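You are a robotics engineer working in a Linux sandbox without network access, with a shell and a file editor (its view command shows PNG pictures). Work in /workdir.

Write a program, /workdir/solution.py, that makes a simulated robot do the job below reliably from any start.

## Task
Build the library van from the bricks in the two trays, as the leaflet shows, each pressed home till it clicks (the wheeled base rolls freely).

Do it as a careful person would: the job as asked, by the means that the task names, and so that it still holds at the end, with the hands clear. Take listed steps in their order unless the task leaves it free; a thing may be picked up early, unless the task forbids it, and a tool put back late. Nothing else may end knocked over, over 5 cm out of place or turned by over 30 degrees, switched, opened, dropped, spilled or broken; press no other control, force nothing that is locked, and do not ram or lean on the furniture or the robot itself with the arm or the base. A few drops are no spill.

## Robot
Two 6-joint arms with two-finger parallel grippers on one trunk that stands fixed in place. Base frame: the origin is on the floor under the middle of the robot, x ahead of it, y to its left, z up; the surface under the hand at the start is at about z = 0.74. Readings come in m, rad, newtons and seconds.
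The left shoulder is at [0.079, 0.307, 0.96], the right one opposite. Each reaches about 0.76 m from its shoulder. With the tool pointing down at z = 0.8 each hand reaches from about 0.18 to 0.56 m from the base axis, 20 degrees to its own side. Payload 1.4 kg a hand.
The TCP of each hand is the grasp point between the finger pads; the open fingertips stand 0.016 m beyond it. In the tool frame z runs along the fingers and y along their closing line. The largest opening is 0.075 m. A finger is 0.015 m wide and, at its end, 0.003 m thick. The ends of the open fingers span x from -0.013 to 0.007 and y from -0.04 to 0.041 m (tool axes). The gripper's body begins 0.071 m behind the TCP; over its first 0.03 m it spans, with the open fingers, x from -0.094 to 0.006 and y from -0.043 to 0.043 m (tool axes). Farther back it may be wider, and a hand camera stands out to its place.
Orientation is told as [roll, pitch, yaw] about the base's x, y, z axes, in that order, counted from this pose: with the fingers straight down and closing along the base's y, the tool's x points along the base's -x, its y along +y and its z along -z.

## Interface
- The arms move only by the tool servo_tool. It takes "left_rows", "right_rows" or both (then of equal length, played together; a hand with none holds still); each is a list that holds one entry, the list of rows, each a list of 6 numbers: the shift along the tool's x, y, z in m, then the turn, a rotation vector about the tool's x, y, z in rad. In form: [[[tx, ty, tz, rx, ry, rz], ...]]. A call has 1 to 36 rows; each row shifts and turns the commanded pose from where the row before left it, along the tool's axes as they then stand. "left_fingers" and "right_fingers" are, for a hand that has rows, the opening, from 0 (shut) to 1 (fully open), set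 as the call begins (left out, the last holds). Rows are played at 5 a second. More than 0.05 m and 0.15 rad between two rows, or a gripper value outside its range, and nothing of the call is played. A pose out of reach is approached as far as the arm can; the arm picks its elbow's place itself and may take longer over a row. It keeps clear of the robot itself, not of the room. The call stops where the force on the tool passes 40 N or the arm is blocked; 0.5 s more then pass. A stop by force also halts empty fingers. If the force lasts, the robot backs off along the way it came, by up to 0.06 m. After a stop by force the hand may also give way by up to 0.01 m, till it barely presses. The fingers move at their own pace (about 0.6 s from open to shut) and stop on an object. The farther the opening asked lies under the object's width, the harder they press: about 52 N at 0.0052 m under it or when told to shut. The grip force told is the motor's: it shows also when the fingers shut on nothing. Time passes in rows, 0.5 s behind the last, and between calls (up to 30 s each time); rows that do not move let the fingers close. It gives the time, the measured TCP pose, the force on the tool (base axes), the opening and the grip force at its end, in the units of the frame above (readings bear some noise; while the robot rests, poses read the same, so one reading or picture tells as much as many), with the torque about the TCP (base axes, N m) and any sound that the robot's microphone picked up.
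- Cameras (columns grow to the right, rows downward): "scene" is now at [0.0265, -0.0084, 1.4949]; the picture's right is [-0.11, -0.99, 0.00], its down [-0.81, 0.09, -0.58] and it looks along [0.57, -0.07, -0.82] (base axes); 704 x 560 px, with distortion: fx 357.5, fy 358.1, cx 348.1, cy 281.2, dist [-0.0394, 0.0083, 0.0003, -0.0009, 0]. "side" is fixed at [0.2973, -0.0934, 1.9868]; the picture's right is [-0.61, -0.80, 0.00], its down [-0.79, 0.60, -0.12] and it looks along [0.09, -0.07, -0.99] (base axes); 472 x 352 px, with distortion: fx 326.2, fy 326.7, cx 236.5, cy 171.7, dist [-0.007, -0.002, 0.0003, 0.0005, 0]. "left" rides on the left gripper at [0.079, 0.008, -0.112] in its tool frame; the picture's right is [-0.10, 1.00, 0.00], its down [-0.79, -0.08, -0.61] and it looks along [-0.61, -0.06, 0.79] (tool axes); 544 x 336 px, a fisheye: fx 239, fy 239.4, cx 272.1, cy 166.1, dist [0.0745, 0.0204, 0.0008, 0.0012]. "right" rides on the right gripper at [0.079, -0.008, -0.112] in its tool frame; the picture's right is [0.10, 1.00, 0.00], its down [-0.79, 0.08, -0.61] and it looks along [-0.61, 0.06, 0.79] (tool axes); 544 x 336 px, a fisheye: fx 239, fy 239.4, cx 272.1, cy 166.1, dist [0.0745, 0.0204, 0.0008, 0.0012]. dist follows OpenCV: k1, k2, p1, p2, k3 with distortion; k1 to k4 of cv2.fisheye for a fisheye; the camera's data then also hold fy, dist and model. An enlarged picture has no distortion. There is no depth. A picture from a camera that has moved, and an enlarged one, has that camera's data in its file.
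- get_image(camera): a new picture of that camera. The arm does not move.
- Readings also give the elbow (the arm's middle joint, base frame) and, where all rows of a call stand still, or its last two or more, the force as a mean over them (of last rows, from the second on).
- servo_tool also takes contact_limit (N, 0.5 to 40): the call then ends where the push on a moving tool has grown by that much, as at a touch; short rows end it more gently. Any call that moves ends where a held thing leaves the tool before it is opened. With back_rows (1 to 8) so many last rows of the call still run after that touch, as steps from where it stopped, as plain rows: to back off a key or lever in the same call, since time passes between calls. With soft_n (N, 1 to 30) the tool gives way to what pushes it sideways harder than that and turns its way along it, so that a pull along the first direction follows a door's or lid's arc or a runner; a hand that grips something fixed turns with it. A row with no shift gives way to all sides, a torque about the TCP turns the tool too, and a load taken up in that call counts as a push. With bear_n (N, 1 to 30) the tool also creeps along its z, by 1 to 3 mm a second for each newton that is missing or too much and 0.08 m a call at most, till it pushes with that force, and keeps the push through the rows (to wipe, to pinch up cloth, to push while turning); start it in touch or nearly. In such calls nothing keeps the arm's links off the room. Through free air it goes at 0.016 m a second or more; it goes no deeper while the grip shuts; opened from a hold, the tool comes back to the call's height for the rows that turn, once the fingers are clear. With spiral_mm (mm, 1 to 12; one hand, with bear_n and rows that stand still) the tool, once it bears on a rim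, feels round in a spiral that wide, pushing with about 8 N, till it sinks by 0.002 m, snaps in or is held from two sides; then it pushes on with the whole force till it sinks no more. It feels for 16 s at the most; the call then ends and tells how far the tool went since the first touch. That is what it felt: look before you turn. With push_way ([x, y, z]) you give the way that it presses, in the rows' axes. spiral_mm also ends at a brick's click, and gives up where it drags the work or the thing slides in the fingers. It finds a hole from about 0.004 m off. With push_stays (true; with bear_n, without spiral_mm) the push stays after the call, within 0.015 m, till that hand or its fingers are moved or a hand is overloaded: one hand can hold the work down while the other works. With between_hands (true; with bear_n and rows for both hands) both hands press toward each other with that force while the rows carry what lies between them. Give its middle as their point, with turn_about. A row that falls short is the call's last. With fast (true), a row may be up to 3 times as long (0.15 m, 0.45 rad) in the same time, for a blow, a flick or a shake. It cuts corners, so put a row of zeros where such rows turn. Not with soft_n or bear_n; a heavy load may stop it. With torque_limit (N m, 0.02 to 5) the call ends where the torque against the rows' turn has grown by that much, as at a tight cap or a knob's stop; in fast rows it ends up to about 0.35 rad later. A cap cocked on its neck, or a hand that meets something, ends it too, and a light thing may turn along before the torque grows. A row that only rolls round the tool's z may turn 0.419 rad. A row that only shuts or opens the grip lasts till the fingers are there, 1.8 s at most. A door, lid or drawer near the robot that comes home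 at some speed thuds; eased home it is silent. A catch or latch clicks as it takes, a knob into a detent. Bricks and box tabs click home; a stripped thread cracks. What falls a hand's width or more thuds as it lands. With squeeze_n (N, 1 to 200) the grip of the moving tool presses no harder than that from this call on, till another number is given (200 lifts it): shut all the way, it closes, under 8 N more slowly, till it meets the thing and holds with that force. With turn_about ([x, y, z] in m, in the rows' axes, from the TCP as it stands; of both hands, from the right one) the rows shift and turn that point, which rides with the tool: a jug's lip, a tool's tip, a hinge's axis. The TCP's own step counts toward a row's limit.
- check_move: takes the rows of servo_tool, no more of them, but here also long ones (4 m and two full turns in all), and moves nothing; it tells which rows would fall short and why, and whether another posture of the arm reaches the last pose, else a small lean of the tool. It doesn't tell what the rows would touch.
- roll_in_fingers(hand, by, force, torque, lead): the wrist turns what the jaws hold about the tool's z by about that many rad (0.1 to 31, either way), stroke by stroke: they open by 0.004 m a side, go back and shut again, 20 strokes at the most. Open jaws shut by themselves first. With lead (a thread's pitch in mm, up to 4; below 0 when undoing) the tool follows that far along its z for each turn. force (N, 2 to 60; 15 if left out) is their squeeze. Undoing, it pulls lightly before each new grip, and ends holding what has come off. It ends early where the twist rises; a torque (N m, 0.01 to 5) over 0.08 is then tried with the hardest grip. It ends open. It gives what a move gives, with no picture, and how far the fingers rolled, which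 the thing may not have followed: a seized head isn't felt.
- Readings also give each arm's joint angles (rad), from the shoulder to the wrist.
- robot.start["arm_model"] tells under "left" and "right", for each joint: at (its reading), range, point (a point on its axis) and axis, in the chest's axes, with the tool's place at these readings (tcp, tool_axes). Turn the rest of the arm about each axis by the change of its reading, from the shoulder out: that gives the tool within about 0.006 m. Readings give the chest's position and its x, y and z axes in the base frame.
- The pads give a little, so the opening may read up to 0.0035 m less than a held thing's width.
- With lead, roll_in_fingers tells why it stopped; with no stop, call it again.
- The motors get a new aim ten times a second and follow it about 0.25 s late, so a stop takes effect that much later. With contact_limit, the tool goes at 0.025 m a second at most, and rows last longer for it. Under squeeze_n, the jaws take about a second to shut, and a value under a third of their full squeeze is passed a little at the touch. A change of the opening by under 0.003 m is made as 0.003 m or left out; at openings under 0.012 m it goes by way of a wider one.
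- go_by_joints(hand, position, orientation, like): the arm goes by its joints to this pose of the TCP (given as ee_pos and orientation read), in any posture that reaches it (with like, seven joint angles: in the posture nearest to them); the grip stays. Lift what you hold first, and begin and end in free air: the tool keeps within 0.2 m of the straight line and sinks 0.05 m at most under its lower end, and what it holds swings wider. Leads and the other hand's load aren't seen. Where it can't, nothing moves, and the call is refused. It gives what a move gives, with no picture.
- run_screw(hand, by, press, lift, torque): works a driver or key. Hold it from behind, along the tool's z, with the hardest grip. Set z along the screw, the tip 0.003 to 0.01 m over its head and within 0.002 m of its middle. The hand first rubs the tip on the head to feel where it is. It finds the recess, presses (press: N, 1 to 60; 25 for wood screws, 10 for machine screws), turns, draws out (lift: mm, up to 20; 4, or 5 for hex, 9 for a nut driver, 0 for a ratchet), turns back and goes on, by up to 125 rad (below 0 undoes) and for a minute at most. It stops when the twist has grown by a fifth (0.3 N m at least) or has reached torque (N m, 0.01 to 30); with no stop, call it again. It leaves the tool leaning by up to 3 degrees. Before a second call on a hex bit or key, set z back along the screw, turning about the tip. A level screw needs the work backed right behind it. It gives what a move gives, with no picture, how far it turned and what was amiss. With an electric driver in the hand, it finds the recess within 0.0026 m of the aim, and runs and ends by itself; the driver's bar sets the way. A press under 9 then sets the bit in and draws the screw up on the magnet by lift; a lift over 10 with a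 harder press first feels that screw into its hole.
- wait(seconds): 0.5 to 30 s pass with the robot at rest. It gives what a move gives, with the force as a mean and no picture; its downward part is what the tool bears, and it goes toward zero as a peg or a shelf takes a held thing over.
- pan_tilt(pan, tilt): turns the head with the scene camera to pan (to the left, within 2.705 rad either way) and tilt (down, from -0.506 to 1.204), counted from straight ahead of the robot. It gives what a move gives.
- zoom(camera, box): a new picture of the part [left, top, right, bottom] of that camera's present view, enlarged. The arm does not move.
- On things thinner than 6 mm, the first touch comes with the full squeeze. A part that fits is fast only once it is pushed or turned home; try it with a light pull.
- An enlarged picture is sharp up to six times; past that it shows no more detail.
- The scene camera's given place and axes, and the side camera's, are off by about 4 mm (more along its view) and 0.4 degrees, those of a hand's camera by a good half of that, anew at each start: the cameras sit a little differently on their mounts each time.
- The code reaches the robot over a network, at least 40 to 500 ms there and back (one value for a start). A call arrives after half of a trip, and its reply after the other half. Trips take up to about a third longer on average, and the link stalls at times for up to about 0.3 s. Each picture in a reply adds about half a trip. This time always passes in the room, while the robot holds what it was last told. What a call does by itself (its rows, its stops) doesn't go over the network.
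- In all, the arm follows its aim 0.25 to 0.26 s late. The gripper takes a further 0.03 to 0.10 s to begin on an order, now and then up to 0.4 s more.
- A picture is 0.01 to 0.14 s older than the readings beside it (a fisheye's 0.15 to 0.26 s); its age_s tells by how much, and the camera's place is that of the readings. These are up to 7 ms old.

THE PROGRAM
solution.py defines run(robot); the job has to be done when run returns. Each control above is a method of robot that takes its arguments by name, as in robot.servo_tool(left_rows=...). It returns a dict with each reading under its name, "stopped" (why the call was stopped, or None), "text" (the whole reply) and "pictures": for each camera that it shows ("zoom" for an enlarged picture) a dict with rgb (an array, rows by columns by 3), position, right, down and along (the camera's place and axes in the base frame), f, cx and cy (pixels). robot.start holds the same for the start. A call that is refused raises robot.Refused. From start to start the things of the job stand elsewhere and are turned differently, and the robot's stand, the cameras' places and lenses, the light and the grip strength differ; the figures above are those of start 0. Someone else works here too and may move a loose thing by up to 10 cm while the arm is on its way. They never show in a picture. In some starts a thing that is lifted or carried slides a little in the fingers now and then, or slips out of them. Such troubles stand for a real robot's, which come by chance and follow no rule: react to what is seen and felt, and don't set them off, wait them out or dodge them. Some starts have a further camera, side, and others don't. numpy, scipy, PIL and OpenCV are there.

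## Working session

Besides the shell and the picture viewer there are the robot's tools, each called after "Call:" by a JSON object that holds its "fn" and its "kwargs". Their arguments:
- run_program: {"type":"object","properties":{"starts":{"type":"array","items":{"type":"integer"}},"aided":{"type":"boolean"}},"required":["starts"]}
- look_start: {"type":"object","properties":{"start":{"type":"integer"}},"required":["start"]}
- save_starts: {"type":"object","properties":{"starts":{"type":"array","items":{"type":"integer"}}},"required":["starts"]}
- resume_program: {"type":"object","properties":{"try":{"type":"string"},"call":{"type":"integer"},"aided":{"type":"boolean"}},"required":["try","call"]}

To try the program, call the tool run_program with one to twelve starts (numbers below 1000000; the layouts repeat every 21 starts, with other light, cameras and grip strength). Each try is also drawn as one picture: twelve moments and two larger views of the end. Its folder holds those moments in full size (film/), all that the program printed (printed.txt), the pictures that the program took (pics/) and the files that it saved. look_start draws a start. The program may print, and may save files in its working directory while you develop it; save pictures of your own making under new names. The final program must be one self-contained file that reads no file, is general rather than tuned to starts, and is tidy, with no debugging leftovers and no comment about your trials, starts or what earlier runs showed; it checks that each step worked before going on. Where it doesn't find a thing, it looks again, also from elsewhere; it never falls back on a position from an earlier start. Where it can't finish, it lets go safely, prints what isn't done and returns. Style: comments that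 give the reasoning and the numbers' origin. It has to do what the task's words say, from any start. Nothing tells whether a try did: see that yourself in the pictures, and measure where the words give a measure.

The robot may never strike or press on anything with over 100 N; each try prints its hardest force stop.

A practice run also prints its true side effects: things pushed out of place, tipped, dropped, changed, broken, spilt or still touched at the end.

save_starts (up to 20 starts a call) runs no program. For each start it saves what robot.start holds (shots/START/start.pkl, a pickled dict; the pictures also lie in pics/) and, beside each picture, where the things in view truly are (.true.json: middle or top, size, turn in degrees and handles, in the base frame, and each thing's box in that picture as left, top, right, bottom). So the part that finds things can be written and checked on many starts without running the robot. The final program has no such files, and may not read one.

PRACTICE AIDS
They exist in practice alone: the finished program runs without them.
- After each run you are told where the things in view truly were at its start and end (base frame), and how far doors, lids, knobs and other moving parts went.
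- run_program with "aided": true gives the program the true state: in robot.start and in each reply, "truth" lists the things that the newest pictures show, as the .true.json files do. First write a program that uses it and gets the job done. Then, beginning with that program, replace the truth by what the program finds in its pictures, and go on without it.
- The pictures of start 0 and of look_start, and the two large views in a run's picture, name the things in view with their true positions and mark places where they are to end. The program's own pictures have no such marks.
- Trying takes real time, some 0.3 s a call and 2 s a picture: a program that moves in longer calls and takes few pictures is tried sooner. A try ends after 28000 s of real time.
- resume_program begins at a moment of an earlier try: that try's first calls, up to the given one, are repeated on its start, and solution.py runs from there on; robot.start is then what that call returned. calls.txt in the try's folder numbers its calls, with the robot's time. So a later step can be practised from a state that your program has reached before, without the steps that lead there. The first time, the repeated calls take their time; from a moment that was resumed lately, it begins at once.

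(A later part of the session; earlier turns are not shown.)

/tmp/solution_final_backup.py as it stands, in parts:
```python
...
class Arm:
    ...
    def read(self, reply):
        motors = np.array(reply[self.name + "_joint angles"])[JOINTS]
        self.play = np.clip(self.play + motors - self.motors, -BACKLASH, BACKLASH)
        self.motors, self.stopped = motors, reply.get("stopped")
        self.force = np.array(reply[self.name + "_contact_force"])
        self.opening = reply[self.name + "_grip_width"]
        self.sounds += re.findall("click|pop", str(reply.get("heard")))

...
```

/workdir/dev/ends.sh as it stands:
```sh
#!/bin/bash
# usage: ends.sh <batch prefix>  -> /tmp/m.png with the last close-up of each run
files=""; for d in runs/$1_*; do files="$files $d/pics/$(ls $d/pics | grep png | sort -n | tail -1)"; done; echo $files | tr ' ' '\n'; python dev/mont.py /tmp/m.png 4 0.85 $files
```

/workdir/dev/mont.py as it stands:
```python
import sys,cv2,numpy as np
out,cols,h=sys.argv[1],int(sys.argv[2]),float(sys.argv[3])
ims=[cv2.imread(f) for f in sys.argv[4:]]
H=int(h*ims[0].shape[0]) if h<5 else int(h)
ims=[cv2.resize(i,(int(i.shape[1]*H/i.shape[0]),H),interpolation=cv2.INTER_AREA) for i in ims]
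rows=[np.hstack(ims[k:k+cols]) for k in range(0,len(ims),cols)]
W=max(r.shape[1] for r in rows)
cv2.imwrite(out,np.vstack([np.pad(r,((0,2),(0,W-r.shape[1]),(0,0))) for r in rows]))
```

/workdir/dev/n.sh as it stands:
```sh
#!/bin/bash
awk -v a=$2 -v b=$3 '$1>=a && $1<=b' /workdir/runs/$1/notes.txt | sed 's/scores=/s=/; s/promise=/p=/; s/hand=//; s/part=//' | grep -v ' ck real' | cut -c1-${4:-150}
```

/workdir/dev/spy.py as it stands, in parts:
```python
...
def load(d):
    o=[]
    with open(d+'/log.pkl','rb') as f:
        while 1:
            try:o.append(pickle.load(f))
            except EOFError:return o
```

Call:
{"fn": "run_program", "kwargs": {"starts": [158,131,133,139,149,151,161,165]}}

```text
start 158: the program ran to its end; ended at 2120 s after 1177 calls; force stops 0; side effects: none; picture: runs/054_start158/film.png
truly, at the start (base frame, m): black wheeled base middle [0.58, -0.123, 0.758], turned 158.0 degrees; teal two-by-four brick middle [0.59, -0.433, 0.758], turned 141.0 degrees; teal two-by-four brick middle [0.509, -0.321, 0.758], turned -96.0 degrees; teal two-by-four brick middle [0.412, -0.028, 0.752], turned 114.0 degrees; teal two-by-four sloped brick middle [0.595, -0.323, 0.758], turned -113.0 degrees; red one-by-two brick middle [0.532, 0.284, 0.758], turned 103.0 degrees; yellow one-by-two brick middle [0.332, -0.069, 0.752], turned 155.0 degrees; blue one-by-two brick middle [0.427, 0.376, 0.752], turned -152.0 degrees; green one-by-two brick middle [0.546, -0.507, 0.758], turned 1.0 degrees; purple one-by-two brick middle [0.393, -0.203, 0.752], turned -160.0 degrees; orange one-by-two brick middle [0.288, 0.05, 0.752], turned 169.0 degrees; white one-by-two window frame middle [0.396, -0.144, 0.761], turned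 -30.0 degrees; white one-by-two window frame middle [0.301, -0.576, 0.761], turned -140.0 degrees; white one-by-four window frame middle [0.464, -0.199, 0.761], turned -82.0 degrees; white one-by-four window frame middle [0.485, -0.449, 0.767], turned 146.0 degrees; teal two-by-four building plate middle [0.554, 0.159, 0.751], turned 24.0 degrees
truly, at the end (base frame, m): black wheeled base middle [0.328, -0.139, 0.758], turned -64.0 degrees; teal two-by-four brick middle [0.335, -0.154, 0.784], turned -154.0 degrees; teal two-by-four brick middle [0.3, -0.117, 0.784], turned -64.0 degrees; teal two-by-four brick middle [0.329, -0.104, 0.784], turned 116.0 degrees; teal two-by-four sloped brick middle [0.349, -0.183, 0.784], turned -64.0 degrees; red one-by-two brick middle [0.311, -0.103, 0.803], turned 26.0 degrees; yellow one-by-two brick middle [0.318, -0.118, 0.803], turned 26.0 degrees; blue one-by-two brick middle [0.324, -0.132, 0.803], turned 26.0 degrees; green one-by-two brick middle [0.311, -0.103, 0.822], turned -154.0 degrees; purple one-by-two brick middle [0.318, -0.118, 0.822], turned 25.0 degrees; orange one-by-two brick middle [0.325, -0.132, 0.822], turned 25.0 degrees; white one-by-two window frame middle [0.313, -0.164, 0.813], turned -64.0 degrees; white one-by-two window frame middle [0.357, -0.143, 0.812], turned 116.0 degrees; white one-by-four window frame middle [0.345, -0.175, 0.813], turned -154.0 degrees; white one-by-four window frame middle [0.304, -0.089, 0.813], turned 26.0 degrees; teal two-by-four building plate middle [0.329, -0.104, 0.835], turned 116.0 degrees

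start 131: the program ran to its end; ended at 2556 s after 1311 calls; force stops 1, the hardest at 45 N; side effects: none; picture: runs/054_start131/film.png
truly, at the start (base frame, m): black wheeled base middle [0.598, 0.042, 0.758], turned 13.0 degrees; teal two-by-four brick middle [0.647, -0.069, 0.752], turned 89.0 degrees; teal two-by-four brick middle [0.433, 0.101, 0.752], turned -176.0 degrees; teal two-by-four brick middle [0.354, 0.174, 0.752], turned -143.0 degrees; teal two-by-four sloped brick middle [0.514, -0.344, 0.758], turned 136.0 degrees; red one-by-two brick middle [0.443, 0.153, 0.752], turned 69.0 degrees; yellow one-by-two brick middle [0.549, 0.145, 0.752], turned -168.0 degrees; blue one-by-two brick middle [0.532, 0.246, 0.758], turned 61.0 degrees; green one-by-two brick middle [0.335, -0.108, 0.752], turned 89.0 degrees; purple one-by-two brick middle [0.62, -0.226, 0.758], turned -164.0 degrees; orange one-by-two brick middle [0.326, 0.576, 0.752], turned 109.0 degrees; white one-by-two window frame middle [0.379, -0.193, 0.767], turned -106.0 degrees; white one-by-two window frame middle [0.399, -0.077, 0.761], turned -111.0 degrees; white one-by-four window frame middle [0.458, 0.001, 0.761], turned -105.0 degrees; white one-by-four window frame middle [0.42, -0.461, 0.761], turned 110.0 degrees; teal two-by-four building plate middle [0.505, 0.412, 0.751], turned -16.0 degrees
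truly, at the end (base frame, m): black wheeled base middle [0.408, 0.141, 0.758], turned -118.0 degrees; teal two-by-four brick middle [0.4, 0.127, 0.784], turned -28.0 degrees; teal two-by-four brick middle [0.409, 0.177, 0.784], turned -118.0 degrees; teal two-by-four brick middle [0.437, 0.162, 0.784], turned -118.0 degrees; teal two-by-four sloped brick middle [0.385, 0.099, 0.784], turned -118.0 degrees; red one-by-two brick middle [0.427, 0.176, 0.803], turned 152.0 degrees; yellow one-by-two brick middle [0.419, 0.162, 0.803], turned 152.0 degrees; blue one-by-two brick middle [0.412, 0.148, 0.803], turned -28.0 degrees; green one-by-two brick middle [0.427, 0.176, 0.822], turned 151.0 degrees; purple one-by-two brick middle [0.419, 0.162, 0.822], turned -29.0 degrees; orange one-by-two brick middle [0.412, 0.148, 0.822], turned -29.0 degrees; white one-by-two window frame middle [0.421, 0.115, 0.812], turned 62.0 degrees; white one-by-two window frame middle [0.379, 0.138, 0.812], turned 62.0 degrees; white one-by-four window frame middle [0.434, 0.19, 0.813], turned 152.0 degrees; white one-by-four window frame middle [0.389, 0.106, 0.813], turned -28.0 degrees; teal two-by-four building plate middle [0.437, 0.161, 0.835], turned -118.0 degrees
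Starting the step anew: the teal brick 2x4 is not where it was.
Starting the step anew: the teal brick 2x4 lies elsewhere than was thought.
Starting the step anew: the teal slope 2x4 lies elsewhere than was thought.
Starting the step anew: the teal slope 2x4 lies elsewhere than was thought.
Starting the step anew: the red brick 1x2 lies elsewhere than was thought.
Starting the step anew: the red brick 1x2 is not where it was.
Starting the step anew: the green brick 1x2 lies elsewhere than was thought.
Starting the step anew: the white window 1x2 is not where it was.
Starting the step anew: the white window 1x4 lies elsewhere than was thought.
Starting the step anew: the teal plate 2x4 lies elsewhere than was thought.
Starting the step anew: the yellow slope 2x2 lies elsewhere than was thought.

start 133: the program ran to its end; ended at 2527 s after 1346 calls; force stops 0; side effects: none; picture: runs/054_start133/film.png
truly, at the start (base frame, m): black wheeled base middle [0.509, -0.059, 0.758], turned -57.0 degrees; teal two-by-four brick middle [0.452, -0.501, 0.758], turned -104.0 degrees; teal two-by-four brick middle [0.485, -0.335, 0.758], turned 157.0 degrees; teal two-by-four brick middle [0.379, 0.197, 0.758], turned 134.0 degrees; teal two-by-four sloped brick middle [0.611, -0.315, 0.758], turned -132.0 degrees; red one-by-two brick middle [0.353, 0.418, 0.752], turned 105.0 degrees; yellow one-by-two brick middle [0.585, 0.076, 0.758], turned -4.0 degrees; blue one-by-two brick middle [0.267, 0.121, 0.752], turned 112.0 degrees; green one-by-two brick middle [0.301, -0.558, 0.752], turned -15.0 degrees; purple one-by-two brick middle [0.36, -0.249, 0.752], turned 156.0 degrees; orange one-by-two brick middle [0.382, 0.082, 0.758], turned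 179.0 degrees; white one-by-two window frame middle [0.302, -0.314, 0.761], turned -136.0 degrees; white one-by-two window frame middle [0.287, -0.398, 0.761], turned -117.0 degrees; white one-by-four window frame middle [0.541, -0.336, 0.767], turned 92.0 degrees; white one-by-four window frame middle [0.449, -0.185, 0.761], turned -32.0 degrees; teal two-by-four building plate middle [0.271, 0.377, 0.745], turned 83.0 degrees
truly, at the end (base frame, m): black wheeled base middle [0.376, -0.194, 0.758], turned -70.0 degrees; teal two-by-four brick middle [0.402, -0.218, 0.784], turned -70.0 degrees; teal two-by-four brick middle [0.372, -0.229, 0.784], turned 110.0 degrees; teal two-by-four brick middle [0.37, -0.179, 0.784], turned -160.0 degrees; teal two-by-four sloped brick middle [0.359, -0.149, 0.784], turned 110.0 degrees; red one-by-two brick middle [0.389, -0.231, 0.803], turned 20.0 degrees; yellow one-by-two brick middle [0.384, -0.216, 0.803], turned 20.0 degrees; blue one-by-two brick middle [0.378, -0.201, 0.803], turned -160.0 degrees; green one-by-two brick middle [0.389, -0.231, 0.822], turned 21.0 degrees; purple one-by-two brick middle [0.384, -0.216, 0.822], turned -160.0 degrees; orange one-by-two brick middle [0.378, -0.201, 0.822], turned 21.0 degrees; white one-by-two window frame middle [0.348, -0.187, 0.813], turned -70.0 degrees; white one-by-two window frame middle [0.393, -0.17, 0.812], turned -70.0 degrees; white one-by-four window frame middle [0.395, -0.246, 0.813], turned 20.0 degrees; white one-by-four window frame middle [0.362, -0.156, 0.813], turned -160.0 degrees; teal two-by-four building plate middle [0.402, -0.218, 0.835], turned 110.0 degrees
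Starting the step anew: the teal brick 2x4 lies otherwise than was thought.
Starting the step anew: the teal brick 2x4 is not where it was.
Starting the step anew: the teal brick 2x4 lies elsewhere than was thought.
Starting the step anew: the teal slope 2x4 is not where it was.
Starting the step anew: the teal slope 2x4 lies elsewhere than was thought.
Starting the step anew: the yellow brick 1x2 is not where it was.
Starting the step anew: the blue brick 1x2 lies elsewhere than was thought.
Starting the step anew: the orange brick 1x2 is not where it was.
Starting the step anew: the white window 1x2 is not where it was.
Starting the step anew: the white window 1x2 lies elsewhere than was thought.
Starting the step anew: the white window 1x4 is not where it was.
Starting the step anew: the white window 1x4 is not where it was.
Starting the step anew: the teal plate 2x4 lies elsewhere than was thought.
Starting the step anew: the teal plate 2x4 lies elsewhere than was thought.
Starting the step anew: the orange round 1x1 is not where it was.
Starting the step anew: the orange round 1x1 lies elsewhere than was thought.
Starting the step anew: the yellow slope 2x2 lies elsewhere than was thought.

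start 139: the program ran to its end; ended at 2395 s after 1388 calls; force stops 0; side effects: none; picture: runs/054_start139/film.png
truly, at the start (base frame, m): black wheeled base middle [0.485, -0.04, 0.758], turned 132.0 degrees; teal two-by-four brick middle [0.359, -0.564, 0.752], turned -157.0 degrees; teal two-by-four brick middle [0.369, -0.426, 0.758], turned -104.0 degrees; teal two-by-four brick middle [0.337, -0.059, 0.752], turned 37.0 degrees; teal two-by-four sloped brick middle [0.482, -0.176, 0.752], turned 46.0 degrees; red one-by-two brick middle [0.501, 0.189, 0.758], turned 96.0 degrees; yellow one-by-two brick middle [0.41, 0.24, 0.758], turned -33.0 degrees; blue one-by-two brick middle [0.372, 0.033, 0.752], turned -56.0 degrees; green one-by-two brick middle [0.556, -0.303, 0.758], turned -35.0 degrees; purple one-by-two brick middle [0.429, -0.477, 0.758], turned -8.0 degrees; orange one-by-two brick middle [0.292, 0.072, 0.752], turned 13.0 degrees; white one-by-two window frame middle [0.289, 0.034, 0.761], turned 2.0 degrees; white one-by-two window frame middle [0.438, -0.325, 0.767], turned 25.0 degrees; white one-by-four window frame middle [0.514, -0.363, 0.767], turned 27.0 degrees; white one-by-four window frame middle [0.365, -0.135, 0.761], turned -134.0 degrees; teal two-by-four building plate middle [0.377, 0.426, 0.745], turned 77.0 degrees
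truly, at the end (base frame, m): black wheeled base middle [0.331, -0.083, 0.758], turned -57.0 degrees; teal two-by-four brick middle [0.326, -0.047, 0.784], turned -57.0 degrees; teal two-by-four brick middle [0.339, -0.096, 0.784], turned -147.0 degrees; teal two-by-four brick middle [0.3, -0.065, 0.784], turned 123.0 degrees; teal two-by-four sloped brick middle [0.357, -0.123, 0.784], turned -57.0 degrees; red one-by-two brick middle [0.309, -0.049, 0.803], turned -147.0 degrees; yellow one-by-two brick middle [0.317, -0.063, 0.803], turned 33.0 degrees; blue one-by-two brick middle [0.326, -0.076, 0.803], turned -147.0 degrees; green one-by-two brick middle [0.309, -0.049, 0.822], turned 33.0 degrees; purple one-by-two brick middle [0.317, -0.063, 0.822], turned -147.0 degrees; orange one-by-two brick middle [0.326, -0.076, 0.822], turned -147.0 degrees; white one-by-two window frame middle [0.36, -0.083, 0.813], turned -57.0 degrees; white one-by-two window frame middle [0.319, -0.109, 0.813], turned -57.0 degrees; white one-by-four window frame middle [0.3, -0.036, 0.812], turned 33.0 degrees; white one-by-four window frame middle [0.353, -0.116, 0.812], turned -147.0 degrees; teal two-by-four building plate middle [0.3, -0.065, 0.835], turned 123.0 degrees
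Starting the step anew: the teal brick 2x4 lies elsewhere than was thought.
Starting the step anew: the teal brick 2x4 lies elsewhere than was thought.
Starting the step anew: the blue brick 1x2 lies elsewhere than was thought.
Starting the step anew: the blue brick 1x2 lies elsewhere than was thought.
Starting the step anew: the green brick 1x2 lies elsewhere than was thought.
Starting the step anew: the green brick 1x2 lies elsewhere than was thought.
Starting the step anew: the white window 1x2 lies elsewhere than was thought.
Starting the step anew: the white window 1x4 is not where it was.
Starting the step anew: the teal plate 2x4 lies elsewhere than was thought.
Starting the step anew: the teal plate 2x4 lies elsewhere than was thought.
Starting the step anew: the white plate 3x4 lies elsewhere than was thought.
Starting the step anew: the yellow slope 2x2 lies elsewhere than was thought.
Starting the step anew: the yellow slope 2x2 is not where it was.

start 149: the program ran to its end; ended at 2954 s after 1459 calls; force stops 0; side effects: none; picture: runs/054_start149/film.png
truly, at the start (base frame, m): black wheeled base middle [0.463, 0.006, 0.758], turned -157.0 degrees; teal two-by-four brick middle [0.54, -0.123, 0.752], turned -123.0 degrees; teal two-by-four brick middle [0.298, -0.518, 0.752], turned 3.0 degrees; teal two-by-four brick middle [0.653, -0.009, 0.752], turned 72.0 degrees; teal two-by-four sloped brick middle [0.315, -0.09, 0.752], turned 2.0 degrees; red one-by-two brick middle [0.459, 0.25, 0.758], turned -22.0 degrees; yellow one-by-two brick middle [0.49, 0.477, 0.752], turned 81.0 degrees; blue one-by-two brick middle [0.435, 0.325, 0.758], turned -174.0 degrees; green one-by-two brick middle [0.436, -0.458,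 0.752], turned -101.0 degrees; purple one-by-two brick middle [0.58, -0.036, 0.752], turned 76.0 degrees; orange one-by-two brick middle [0.333, 0.201, 0.758], turned -31.0 degrees; white one-by-two window frame middle [0.43, -0.092, 0.761], turned 16.0 degrees; white one-by-two window frame middle [0.324, -0.471, 0.761], turned 151.0 degrees; white one-by-four window frame middle [0.554, -0.286, 0.767], turned -86.0 degrees; white one-by-four window frame middle [0.386, -0.289, 0.767], turned 96.0 degrees; teal two-by-four building plate middle [0.581, 0.369, 0.751], turned 81.0 degrees
truly, at the end (base frame, m): black wheeled base middle [0.337, 0.045, 0.758], turned -130.0 degrees; teal two-by-four brick middle [0.328, 0.01, 0.784], turned -130.0 degrees; teal two-by-four brick middle [0.304, 0.03, 0.784], turned 50.0 degrees; teal two-by-four brick middle [0.347, 0.057, 0.784], turned 140.0 degrees; teal two-by-four sloped brick middle [0.367, 0.081, 0.784], turned 50.0 degrees; red one-by-two brick middle [0.311, 0.014, 0.803], turned -40.0 degrees; yellow one-by-two brick middle [0.321, 0.026, 0.803], turned 140.0 degrees; blue one-by-two brick middle [0.331, 0.039, 0.803], turned -40.0 degrees; green one-by-two brick middle [0.311, 0.014, 0.822], turned -40.0 degrees; purple one-by-two brick middle [0.321, 0.026, 0.822], turned 140.0 degrees; orange one-by-two brick middle [0.331, 0.038, 0.822], turned -40.0 degrees; white one-by-two window frame middle [0.365, 0.042, 0.812], turned 50.0 degrees; white one-by-two window frame middle [0.328, 0.072, 0.812], turned -130.0 degrees; white one-by-four window frame middle [0.301, 0.002, 0.813], turned -40.0 degrees; white one-by-four window frame middle [0.362, 0.075, 0.813], turned 140.0 degrees; teal two-by-four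 building plate middle [0.328, 0.01, 0.835], turned 50.0 degrees
Starting the step anew: the teal brick 2x4 lies elsewhere than was thought.
Starting the step anew: the teal brick 2x4 is not where it was.
Starting the step anew: the teal brick 2x4 is not where it was.
Starting the step anew: the red brick 1x2 lies elsewhere than was thought.
Starting the step anew: the green brick 1x2 is not where it was.
Starting the step anew: the green brick 1x2 is not where it was.
Starting the step anew: the purple brick 1x2 lies elsewhere than was thought.
Starting the step anew: the white window 1x4 lies elsewhere than was thought.
Starting the step anew: the white window 1x4 is not where it was.
Starting the step anew: the teal plate 2x4 lies elsewhere than was thought.
Starting the step anew: the orange round 1x1 is not where it was.
Starting the step anew: the yellow slope 2x2 is not where it was.

start 151: the program ran to its end; ended at 2695 s after 1441 calls; force stops 1, the hardest at 42 N; side effects: none; picture: runs/054_start151/film.png
truly, at the start (base frame, m): black wheeled base middle [0.548, -0.062, 0.758], turned 174.0 degrees; teal two-by-four brick middle [0.602, -0.461, 0.758], turned 32.0 degrees; teal two-by-four brick middle [0.564, -0.173, 0.752], turned 98.0 degrees; teal two-by-four brick middle [0.288, 0.106, 0.752], turned -153.0 degrees; teal two-by-four sloped brick middle [0.295, -0.425, 0.752], turned -170.0 degrees; red one-by-two brick middle [0.543, 0.444, 0.752], turned -97.0 degrees; yellow one-by-two brick middle [0.609, 0.309, 0.758], turned 178.0 degrees; blue one-by-two brick middle [0.502, 0.18, 0.758], turned -134.0 degrees; green one-by-two brick middle [0.418, -0.148, 0.752], turned -51.0 degrees; purple one-by-two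 brick middle [0.452, -0.441, 0.758], turned -59.0 degrees; orange one-by-two brick middle [0.635, 0.272, 0.758], turned -83.0 degrees; white one-by-two window frame middle [0.499, -0.182, 0.761], turned 59.0 degrees; white one-by-two window frame middle [0.261, -0.309, 0.761], turned 30.0 degrees; white one-by-four window frame middle [0.573, -0.334, 0.767], turned -8.0 degrees; white one-by-four window frame middle [0.605, -0.286, 0.767], turned -162.0 degrees; teal two-by-four building plate middle [0.367, 0.475, 0.745], turned 154.0 degrees
truly, at the end (base frame, m): black wheeled base middle [0.38, -0.14, 0.758], turned -64.0 degrees; teal two-by-four brick middle [0.387, -0.155, 0.784], turned 26.0 degrees; teal two-by-four brick middle [0.381, -0.104, 0.784], turned 116.0 degrees; teal two-by-four brick middle [0.352, -0.118, 0.784], turned 116.0 degrees; teal two-by-four sloped brick middle [0.401, -0.183, 0.784], turned -64.0 degrees; red one-by-two brick middle [0.363, -0.104, 0.803], turned 26.0 degrees; yellow one-by-two brick middle [0.37, -0.119, 0.803], turned -155.0 degrees; blue one-by-two brick middle [0.377, -0.133, 0.803], turned 25.0 degrees; green one-by-two brick middle [0.363, -0.104, 0.822], turned 26.0 degrees; purple one-by-two brick middle [0.37, -0.119, 0.822], turned -155.0 degrees; orange one-by-two brick middle [0.377, -0.133, 0.822], turned 25.0 degrees; white one-by-two window frame middle [0.366, -0.165, 0.812], turned -64.0 degrees; white one-by-two window frame middle [0.409, -0.144, 0.812], turned -64.0 degrees; white one-by-four window frame middle [0.398, -0.176, 0.813], turned 26.0 degrees; white one-by-four window frame middle [0.356, -0.09, 0.813], turned -154.0 degrees; teal two-by-four building plate middle [0.381, -0.104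, 0.835], turned 116.0 degrees
Starting the step anew: the teal brick 2x4 lies elsewhere than was thought.
Starting the step anew: the teal brick 2x4 lies elsewhere than was thought.
Starting the step anew: the red brick 1x2 lies elsewhere than was thought.
Starting the step anew: the yellow brick 1x2 lies otherwise than was thought.
Starting the step anew: the yellow brick 1x2 is not where it was.
Starting the step anew: the right arm was stopped: stopped in row 7 (right hand): the held thing left the tool; the commanded pose is now the measured one.
Starting the step anew: the blue brick 1x2 lies otherwise than was thought.
Starting the step anew: the white window 1x2 is not where it was.
Starting the step anew: the white window 1x4 lies elsewhere than was thought.
Starting the step anew: the white window 1x4 is not where it was.
Starting the step anew: the teal plate 2x4 lies elsewhere than was thought.
Starting the step anew: the teal plate 2x4 lies elsewhere than was thought.
Starting the step anew: the yellow slope 2x2 lies elsewhere than was thought.
Starting the step anew: the orange round 1x1 is not where it was.

start 161: the program ran to its end; ended at 3294 s after 1663 calls; force stops 0; side effects: none; picture: runs/054_start161/film.png
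truly, at the start (base frame, m): black wheeled base middle [0.559, -0.065, 0.758], turned 93.0 degrees; teal two-by-four brick middle [0.398, -0.483, 0.758], turned 147.0 degrees; teal two-by-four brick middle [0.57, -0.313, 0.758], turned -178.0 degrees; teal two-by-four brick middle [0.325, 0.238, 0.752], turned 179.0 degrees; teal two-by-four sloped brick middle [0.457, -0.137, 0.752], turned -84.0 degrees; red one-by-two brick middle [0.41, 0.254, 0.758], turned -5.0 degrees; yellow one-by-two brick middle [0.614, 0.26, 0.758], turned -12.0 degrees; blue one-by-two brick middle [0.572, 0.297, 0.758], turned -77.0 degrees; green one-by-two brick middle [0.374, -0.143, 0.752], turned 99.0 degrees; purple one-by-two brick middle [0.594, -0.413, 0.758], turned 58.0 degrees; orange one-by-two brick middle [0.341, 0.374, 0.752], turned 141.0 degrees; white one-by-two window frame middle [0.473, -0.2, 0.761], turned -165.0 degrees; white one-by-two window frame middle [0.445, -0.594, 0.761], turned 166.0 degrees; white one-by-four window frame middle [0.527, -0.403, 0.767], turned -132.0 degrees; white one-by-four window frame middle [0.313, -0.412, 0.761], turned 81.0 degrees; teal two-by-four building plate middle [0.567, 0.111, 0.751], turned -127.0 degrees
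truly, at the end (base frame, m): black wheeled base middle [0.388, -0.155, 0.758], turned 114.0 degrees; teal two-by-four brick middle [0.386, -0.191, 0.784], turned 114.0 degrees; teal two-by-four brick middle [0.381, -0.14, 0.784], turned 24.0 degrees; teal two-by-four brick middle [0.416, -0.177, 0.784], turned -66.0 degrees; teal two-by-four sloped brick middle [0.368, -0.111, 0.784], turned 114.0 degrees; red one-by-two brick middle [0.404, -0.191, 0.803], turned -156.0 degrees; yellow one-by-two brick middle [0.398, -0.177, 0.803], turned 24.0 degrees; blue one-by-two brick middle [0.391, -0.162, 0.803], turned -156.0 degrees; green one-by-two brick middle [0.404, -0.191, 0.822], turned 25.0 degrees; purple one-by-two brick middle [0.398, -0.177, 0.822], turned 24.0 degrees; orange one-by-two brick middle [0.391, -0.162, 0.822], turned 24.0 degrees; white one-by-two window frame middle [0.359, -0.15, 0.813], turned -66.0 degrees; white one-by-two window frame middle [0.403, -0.13, 0.813], turned 114.0 degrees; white one-by-four window frame middle [0.411, -0.206, 0.813], turned -156.0 degrees; white one-by-four window frame middle [0.371, -0.118, 0.812], turned -155.0 degrees; teal two-by-four building plate middle [0.416, -0.177, 0.835], turned -65.0 degrees
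Starting the step anew: the teal slope 2x4 is not where it was.
Starting the step anew: the teal slope 2x4 lies elsewhere than was thought.
Starting the step anew: the white window 1x2 lies elsewhere than was thought.
Starting the step anew: the teal brick 2x4 is not where it was.
Starting the step anew: the teal brick 2x4 lies elsewhere than was thought.
Starting the step anew: the teal slope 2x4 is not where it was.
Starting the step anew: the red brick 1x2 is not where it was.
Starting the step anew: the red brick 1x2 lies otherwise than was thought.
Starting the step anew: the yellow brick 1x2 is not where it was.
Starting the step anew: the yellow brick 1x2 is not where it was.
Starting the step anew: the blue brick 1x2 lies elsewhere than was thought.
Starting the step anew: the blue brick 1x2 is not where it was.
Starting the step anew: the green brick 1x2 lies elsewhere than was thought.
Starting the step anew: the purple brick 1x2 is not where it was.
Starting the step anew: the purple brick 1x2 lies elsewhere than was thought.
Starting the step anew: the purple brick 1x2 is not where it was.
Starting the step anew: the purple brick 1x2 lies elsewhere than was thought.
Starting the step anew: the orange brick 1x2 lies elsewhere than was thought.
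Starting the step anew: the orange brick 1x2 lies elsewhere than was thought.
Starting the step anew: the white window 1x4 is not where it was.
Starting the step anew: the white window 1x4 is not where it was.
Starting the step anew: the teal plate 2x4 lies elsewhere than was thought.
Starting the step anew: the teal plate 2x4 lies elsewhere than was thought.
Starting the step anew: the white plate 3x4 is not where it was.
Starting the step anew: the white plate 3x4 lies elsewhere than was thought.
Starting the step anew: the yellow slope 2x2 is not where it was.
Starting the step anew: the yellow slope 2x2 is not where it was.

start 165: the program ran to its end; ended at 2555 s after 1393 calls; force stops 0; side effects: none; picture: runs/054_start165/film.png
truly, at the start (base frame, m): black wheeled base middle [0.504, 0.009, 0.758], turned -73.0 degrees; teal two-by-four brick middle [0.477, -0.391, 0.758], turned -175.0 degrees; teal two-by-four brick middle [0.373, -0.088, 0.752], turned -139.0 degrees; teal two-by-four brick middle [0.4, 0.046, 0.752], turned -68.0 degrees; teal two-by-four sloped brick middle [0.285, -0.014, 0.752], turned -99.0 degrees; red one-by-two brick middle [0.619, 0.04, 0.752], turned 91.0 degrees; yellow one-by-two brick middle [0.333, 0.365, 0.758], turned -56.0 degrees; blue one-by-two brick middle [0.377, 0.155, 0.752], turned -127.0 degrees; green one-by-two brick middle [0.555, -0.336, 0.758], turned -135.0 degrees; purple one-by-two brick middle [0.425, -0.264, 0.758], turned -150.0 degrees; orange one-by-two brick middle [0.368, 0.255, 0.758], turned 17.0 degrees; white one-by-two window frame middle [0.656, -0.01, 0.761], turned 64.0 degrees; white one-by-two window frame middle [0.548, -0.4, 0.767], turned 87.0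 degrees; white one-by-four window frame middle [0.565, -0.207, 0.767], turned -6.0 degrees; white one-by-four window frame middle [0.379, -0.03, 0.761], turned -1.0 degrees; teal two-by-four building plate middle [0.646, 0.542, 0.745], turned 147.0 degrees
truly, at the end (base frame, m): black wheeled base middle [0.338, 0.092, 0.758], turned -122.0 degrees; teal two-by-four brick middle [0.346, 0.105, 0.784], turned 148.0 degrees; teal two-by-four brick middle [0.334, 0.056, 0.784], turned -122.0 degrees; teal two-by-four brick middle [0.307, 0.073, 0.784], turned 58.0 degrees; teal two-by-four sloped brick middle [0.363, 0.132, 0.784], turned 58.0 degrees; red one-by-two brick middle [0.316, 0.058, 0.803], turned 148.0 degrees; yellow one-by-two brick middle [0.325, 0.072, 0.803], turned -32.0 degrees; blue one-by-two brick middle [0.333, 0.085, 0.803], turned -32.0 degrees; green one-by-two brick middle [0.316, 0.058, 0.822], turned 148.0 degrees; purple one-by-two brick middle [0.325, 0.072, 0.822], turned -32.0 degrees; orange one-by-two brick middle [0.333, 0.085, 0.822], turned 148.0 degrees; white one-by-two window frame middle [0.366, 0.093, 0.812], turned 58.0 degrees; white one-by-two window frame middle [0.326, 0.118, 0.812], turned 58.0 degrees; white one-by-four window frame middle [0.308, 0.045, 0.813], turned 148.0 degrees; white one-by-four window frame middle [0.359, 0.126, 0.813], turned 148.0 degrees; teal two-by-four building plate middle [0.334, 0.056, 0.835], turned 58.0 degrees
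Starting the step anew: the teal brick 2x4 is not where it was.
Starting the step anew: the teal slope 2x4 lies elsewhere than was thought.
Starting the step anew: the red brick 1x2 lies elsewhere than was thought.
Starting the step anew: the red brick 1x2 lies elsewhere than was thought.
Starting the step anew: the yellow brick 1x2 is not where it was.
Starting the step anew: the blue brick 1x2 is not where it was.
Starting the step anew: the blue brick 1x2 lies elsewhere than was thought.
Starting the step anew: the green brick 1x2 is not where it was.
Starting the step anew: the white window 1x2 lies elsewhere than was thought.
Starting the step anew: the white window 1x2 is not where it was.
Starting the step anew: the white window 1x4 lies elsewhere than was thought.
Starting the step anew: the white window 1x4 lies elsewhere than was thought.
Starting the step anew: the teal plate 2x4 is not where it was.
Starting the step anew: the teal plate 2x4 lies elsewhere than was thought.
```

```bash
cd /workdir && python - <<'E'
import glob,sys,re
sys.path.insert(0,'dev'); import spy
nf=0
for d in sorted(glob.glob('runs/054_*')):
    L=open(d+'/notes.txt').read().split('\n'); fake=None
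    for i,l in enumerate(L):
        if ' FAKE ' in l:
            nf+=1
            if fake is not None: print(d,'UNHANDLED',L[fake][:100])
            fake=i
        elif 'TROUBLE' in l:
            if fake is None: print(d[5:],'NATURAL',l[:110]); [print('     ',x[:130]) for x in L[i-3:i]]
            fake=None
        elif ' shut ' in l and fake is not None:
            print(d[5:],'went on:'); [print('     ',x[:130]) for x in L[fake:i+1] if 'locate' in x or 'FAKE' in x]; fake=None
    n=0
    for r in spy.load(d)[1:]:
        if r[0]=='note': continue
        n+=1
        if r[2].get('stopped') and 'force' in r[2]['stopped']:
            print(d[5:],n,r[2]['stopped'][:120]); [print('     ',x[:120]) for x in L if x and x.split()[0].isdigit() and n-2<=int(x.split()[0])<=n+2]
print(nf,'fakes')
E
bash dev/ends.sh 053 >/dev/null; cp /tmp/m.png /tmp/m53.png; bash dev/ends.sh 054 > /dev/null; python -c "
import cv2,numpy as np
a,b=cv2.imread('/tmp/m53.png'),cv2.imread('/tmp/m.png');w=min(a.shape[1],b.shape[1])
cv2.imwrite('/tmp/m.png',cv2.resize(np.vstack([a[:,:w],b[:,:w]]),None,fx=.55,fy=.55,interpolation=cv2.INTER_AREA))"
```

```text
054_start131 175 stopped in row 10 (left hand): the force on the tool passed its limit at 45 N (the readings are from after the stop); th
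      173 measure seen=[0.0 4.5 10.6 0.8 -0.0 -0.0] scores=[0.603 0.597] van=[-0.3 -0.0 0.1 0.0 0.0 -0.0] force=[-1.4 1.3 -0.8
      173   land at at=[0.2 1.3 3.8 -0.2 -0.1 -0.0] promise=0.811
      175 HEARD what=click
      175 STOPPED why=stopped in row 10 (left hand): the force on the tool passed its limit at 45 N (the readings are from aft
      175   press n=27 force=[0.8 -0.7 3.8]
      176 measure seen=[0.1 -0.0 -0.2 -0.4 -0.2 -0.1] scores=[0.559 0.569] van=[0.1 1.3 -0.8 0.1 0.1 0.1] force=[0.8 -0.7 3.8]
054_start133 NATURAL 117 TROUBLE what=the teal brick 2x4 is not where it was
      114 travel hand=right route=1 room=22.4
      116 locate hand=right part=teal brick 2x4 score=0.00922 miss=[-14.0 5.2 4.2 -0.2 0.1 4.6]
      117 locate hand=right part=teal brick 2x4 score=0.0152 miss=[-23.5 -35.9 10.2 -0.2 -0.0 1.3]
054_start149 NATURAL 204 TROUBLE what=the teal brick 2x4 is not where it was
      201   above miss=[-1.2 -1.9 -26.0 0.4 -0.0 0.3] room=5.7
      203 locate hand=left part=teal brick 2x4 score=0.0725 miss=[3.1 2.3 -0.1 0.2 -0.5 -0.4]
      204 locate hand=left part=teal brick 2x4 score=0.451 miss=[80.8 -310.0 32.2 -8.3 92.0 8.1]
054_start151 NATURAL 408 TROUBLE what=the yellow brick 1x2 lies otherwise than was thought
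      405 travel hand=right route=1 room=24.4
      406 travel hand=left route=1 room=26
      408 locate hand=left part=yellow brick 1x2 score=0.594 miss=[4.3 20.0 10.8 -4.3 -2.0 179.2]
054_start151 NATURAL 427 TROUBLE what=the yellow brick 1x2 is not where it was
      423   down miss=[-11.3 2.8 -3.5 -0.4 -0.9 0.6] force=[-2.8 3.7 0.4]
      426 locate hand=left part=yellow brick 1x2 score=0.669 miss=[-2.3 -14.6 4.3 89.6 0.6 2.0]
      427 locate hand=left part=yellow brick 1x2 score=0.67 miss=[-4.1 -14.3 6.2 90.5 1.0 1.7]
054_start151 NATURAL 551 TROUBLE what=the right arm was stopped: stopped in row 7 (right hand): the held thing left the tool; the c
      550 MOUNT slot=blue brick 1x2 at (-0.5, 0)
      550 travel hand=right route=3 room=23.5
      551 STOPPED why=stopped in row 7 (right hand): the held thing left the tool; the commanded pose is now the measured one
054_start151 NATURAL 565 TROUBLE what=the blue brick 1x2 lies otherwise than was thought
      563 PICK hand=right part=blue brick 1x2 cost=0.317 reach=0.423
      563 travel hand=right route=1 room=26
      565 locate hand=right part=blue brick 1x2 score=0.698 miss=[-0.9 5.0 6.4 90.1 -2.5 -1.8]
054_start151 1262 stopped in row 11 (right hand): the force on the tool passed its limit at 42 N (the readings are from after the stop); t
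      1260   press n=27 force=[-2.6 -1.5 26.3]
      1261 measure seen=[-0.2 0.0 3.4 -2.1 0.7 -0.2] scores=[0.512 0.609] van=[-0.2 -5.2 -7.8 -0.7 -0.0 0.2] force=[-2.6 -1.5 
      1262 STOPPED why=stopped in row 11 (right hand): the force on the tool passed its limit at 42 N (the readings are from a
      1262   press n=33 force=[-1 0.2 6.4]
      1263 measure seen=[0.2 -0.4 0.2 -1.8 0.1 0.0] scores=[0.487 0.618] van=[2.3 2.2 5.0 0.1 0.1 -0.2] force=[-1 0.2 6.4]
054_start161 went on:
      14 FAKE part=green brick 1x2 true=[20.2 9.4 -0.0 -0.0 -0.0 0.0] late=False
      16 locate hand=right part=green brick 1x2 score=0.565 miss=[15.2 10.8 -3.7 0.2 -0.4 -0.7]
      18 locate hand=right part=green brick 1x2 score=0.557 miss=[1.1 0.8 -0.0 0.4 -0.4 0.1]
      20 locate hand=right part=green brick 1x2 score=0.545 miss=[0.2 -1.0 0.6 -0.6 0.0 -0.0]
054_start161 NATURAL 49 TROUBLE what=the teal slope 2x4 lies elsewhere than was thought
      47 PICK hand=right part=teal slope 2x4 cost=0 reach=0.43
      47 travel hand=right route=1 room=26
      49 locate hand=right part=teal slope 2x4 score=0.545 miss=[23.5 10.0 2.1 0.3 -0.3 -3.1]
054_start161 NATURAL 68 TROUBLE what=the white window 1x2 lies elsewhere than was thought
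      66 PICK hand=right part=white window 1x2 cost=0 reach=0.424
      66 travel hand=right route=1 room=26
      68 locate hand=right part=white window 1x2 score=0.494 miss=[6.9 -22.9 1.3 -0.5 0.0 -2.5]
054_start161 NATURAL 664 TROUBLE what=the purple brick 1x2 lies elsewhere than was thought
      662 PICK hand=right part=purple brick 1x2 cost=0.833 reach=0.542
      662 travel hand=right route=1 room=22.5
      664 locate hand=right part=purple brick 1x2 score=0.568 miss=[-15.2 -17.3 1.2 -0.2 0.2 -0.0]
054_start161 NATURAL 682 TROUBLE what=the purple brick 1x2 lies elsewhere than was thought
      680 PICK hand=right part=purple brick 1x2 cost=0.5 reach=0.542
      680 travel hand=right route=1 room=18.8
      682 locate hand=right part=purple brick 1x2 score=0.67 miss=[-13.9 -16.7 -0.6 0.1 0.2 -0.3]
054_start165 NATURAL 119 TROUBLE what=the teal brick 2x4 is not where it was
      116 travel hand=right route=1 room=22.3
      118 locate hand=right part=teal brick 2x4 score=0.021 miss=[-19.9 -28.0 6.2 0.5 0.2 1.1]
      119 locate hand=right part=teal brick 2x4 score=0.0497 miss=[-39.9 38.3 10.2 -6.0 -2.3 11.5]
98 fakes
```

View /tmp/m.png

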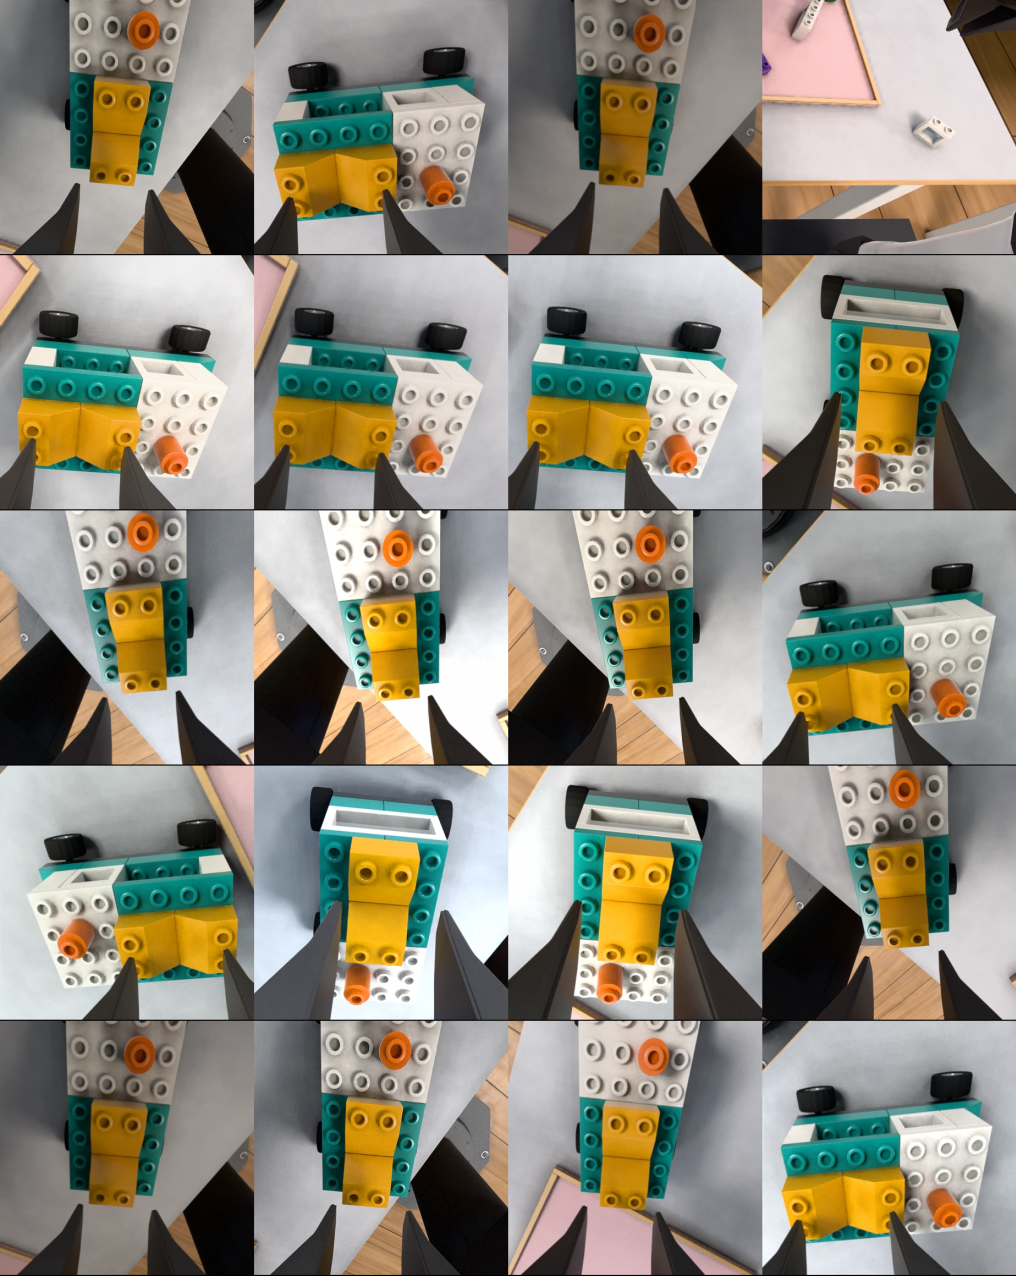

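```bash
cd /workdir && bash dev/n.sh 054_start151 385 460 130; d=runs/054_start151/fits; python dev/mont.py /tmp/m.png 4 0.7 $d/0408.jpg $d/0422.jpg $d/0426.jpg $d/0427.jpg
```

```text
386 measure seen=[2.6 0.1 8.6 0.3 -0.7 0.2] s=[0.393 0.522] van=[-0.1 0.8 0.3 0.1 -0.0 0.0] force=[2.4 1.3 0.1]
386   land at at=[0.3 -0.1 3.8 0.3 0.1 0.2] p=0.924
388   press n=9 force=[0.6 0.3 7]
389 measure seen=[-0.1 0.1 0.4 0.3 0.4 0.2] s=[0.384 0.523] van=[0.3 -1.3 -2.0 -0.2 -0.0 0.0] force=[0.6 0.3 7]
392 measure seen=[0.1 0.1 0.3 0.3 0.3 0.2] s=[0.38 0.509] van=[0.1 -0.5 0.8 -0.1 -0.0 -0.0] force=[0.9 0.1 1.9]
392 SEATED
395 locate right black base score=0.534 miss=[-0.2 0.6 0.3 0.1 0.0 0.1]
395 FINISH slot=red brick 1x2 at (-2.5, 0) at=[0.0 0.0 39.6 0.0 180.0 0.0] opening=0
395 travel right route=1 room=22
397 locate right black base score=0.538 miss=[-0.1 0.8 0.5 0.1 0.0 -0.1]
397   over miss=[0.173 -0.398 -21.8]
399 locate right black base score=0.534 miss=[0.4 -0.0 0.2 0.0 -0.0 0.2]
399   over miss=[-0.786 0.812 -10.8]
400 HEARD what=click
402   press n=9 force=[-0.8 0.1 11.5]
405 LATCHED left=0
405 PICK left yellow brick 1x2 cost=1.17 reach=0.545
405 travel right route=1 room=24.4
406 travel left route=1 room=26
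408 locate left yellow brick 1x2 score=0.594 miss=[4.3 20.0 10.8 -4.3 -2.0 179.2]
408 TROUBLE what=the yellow brick 1x2 lies otherwise than was thought
408 PICK left yellow brick 1x2 cost=1.67 reach=0.55
408 travel left route=1 room=16.4
410 locate left yellow brick 1x2 score=0.524 miss=[-1.9 1.6 4.3 -0.4 0.6 -0.0]
412 locate left yellow brick 1x2 score=0.478 miss=[-0.1 -1.5 0.9 -0.3 -0.2 -0.1]
412   above miss=[5.0 -0.5 -25.1 0.1 0.2 -0.5] room=7
414 locate left yellow brick 1x2 score=0.499 miss=[-0.9 -1.4 1.4 -0.3 0.3 0.4]
414   above miss=[0.5 -0.5 -24.6 0.5 0.3 0.2] room=7
415   at grip miss=[3.6 -1.2 -0.5 0.3 0.6 0.3] force=[-1.4 -0.6 -0.3]
416   at grip miss=[-6.9 -0.1 1.1 0.0 -0.7 0.2] force=[-0.1 0.1 -0.2]
417   at grip miss=[-2.1 -0.4 0.5 0.0 -0.3 0.1] force=[0.8 -0.4 -0.7]
418   shut miss=[-2.1 -0.4 0.5 0.0 -0.3 0.1] force=[0.2 -0.1 0.8] opening=0.0147
420 hold score=0.599 miss=[2.4 -0.3 -2.0 0.1 -1.5 0.5] opening=0.0147 hold=[13.0 0.0 18.5 163.0 0.0 -76.5]
420 PUT left yellow brick 1x2 at=[378.0 -315.0 746.0 0.0 0.0 120.0]
420 travel left route=3 room=13.6
422 hold score=0.528 miss=[-0.5 0.1 -0.1 -0.4 0.1 -0.0] opening=0.0147 hold=[16.1 0.3 17.9 161.8 -0.8 -78.6]
423   down miss=[-11.3 2.8 -3.5 -0.4 -0.9 0.6] force=[-2.8 3.7 0.4]
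426 locate left yellow brick 1x2 score=0.669 miss=[-2.3 -14.6 4.3 89.6 0.6 2.0]
427 locate left yellow brick 1x2 score=0.67 miss=[-4.1 -14.3 6.2 90.5 1.0 1.7]
427 TROUBLE what=the yellow brick 1x2 is not where it was
429 travel left route=1 room=20.9
439 SURVEY missing=['yellow brick 1x2'] lying=[]
439 travel right route=1 room=26
441 locate right black base score=0.5 miss=[-0.1 1.8 -0.1 1.5 -0.1 -1.0]
442 VIEW
442 travel right route=1 room=26
444 locate right black base score=0.579 miss=[-2.8 -0.2 0.6 -1.2 0.4 0.5]
445 VIEW
445 travel right route=1 room=26
448 locate right black base score=0.555 miss=[3.3 0.9 -0.5 0.5 -0.7 -0.2]
449 VIEW
449 travel right route=1 room=26
451 SEARCH missing=[] evidence=[61, 61, 58, 38]
451 PICK right yellow brick 1x2 cost=2.14 reach=0.336
451 travel right route=1 room=26
453 locate right yellow brick 1x2 score=0.642 miss=[-0.8 3.6 0.3 0.1 0.2 -0.2]
455 locate right yellow brick 1x2 score=0.63 miss=[0.1 0.0 -0.4 -0.1 -0.2 0.3]
455   above miss=[0.8 1.2 -26.7 -0.3 0.5 0.2] room=6.5
456   at grip miss=[-0.7 -0.2 -1.0 -0.1 0.4 0.2] force=[-0.1 0.9 0.3]
457   shut miss=[-0.7 -0.2 -1.0 -0.1 0.4 0.2] force=[-0.7 0.3 1.8] opening=0.0339
459 hold score=0.616 miss=[2.2 -0.3 1.2 -0.7 -14.0 0.0] opening=0.0342 hold=[9.5 0.0 15.9 -69.6 -69.6 69.1]
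459 PUT right yellow brick 1x2 at=[408.0 -371.8 753.8 0.0 127.3 127.3]
459 travel right route=1 room=4.78
```

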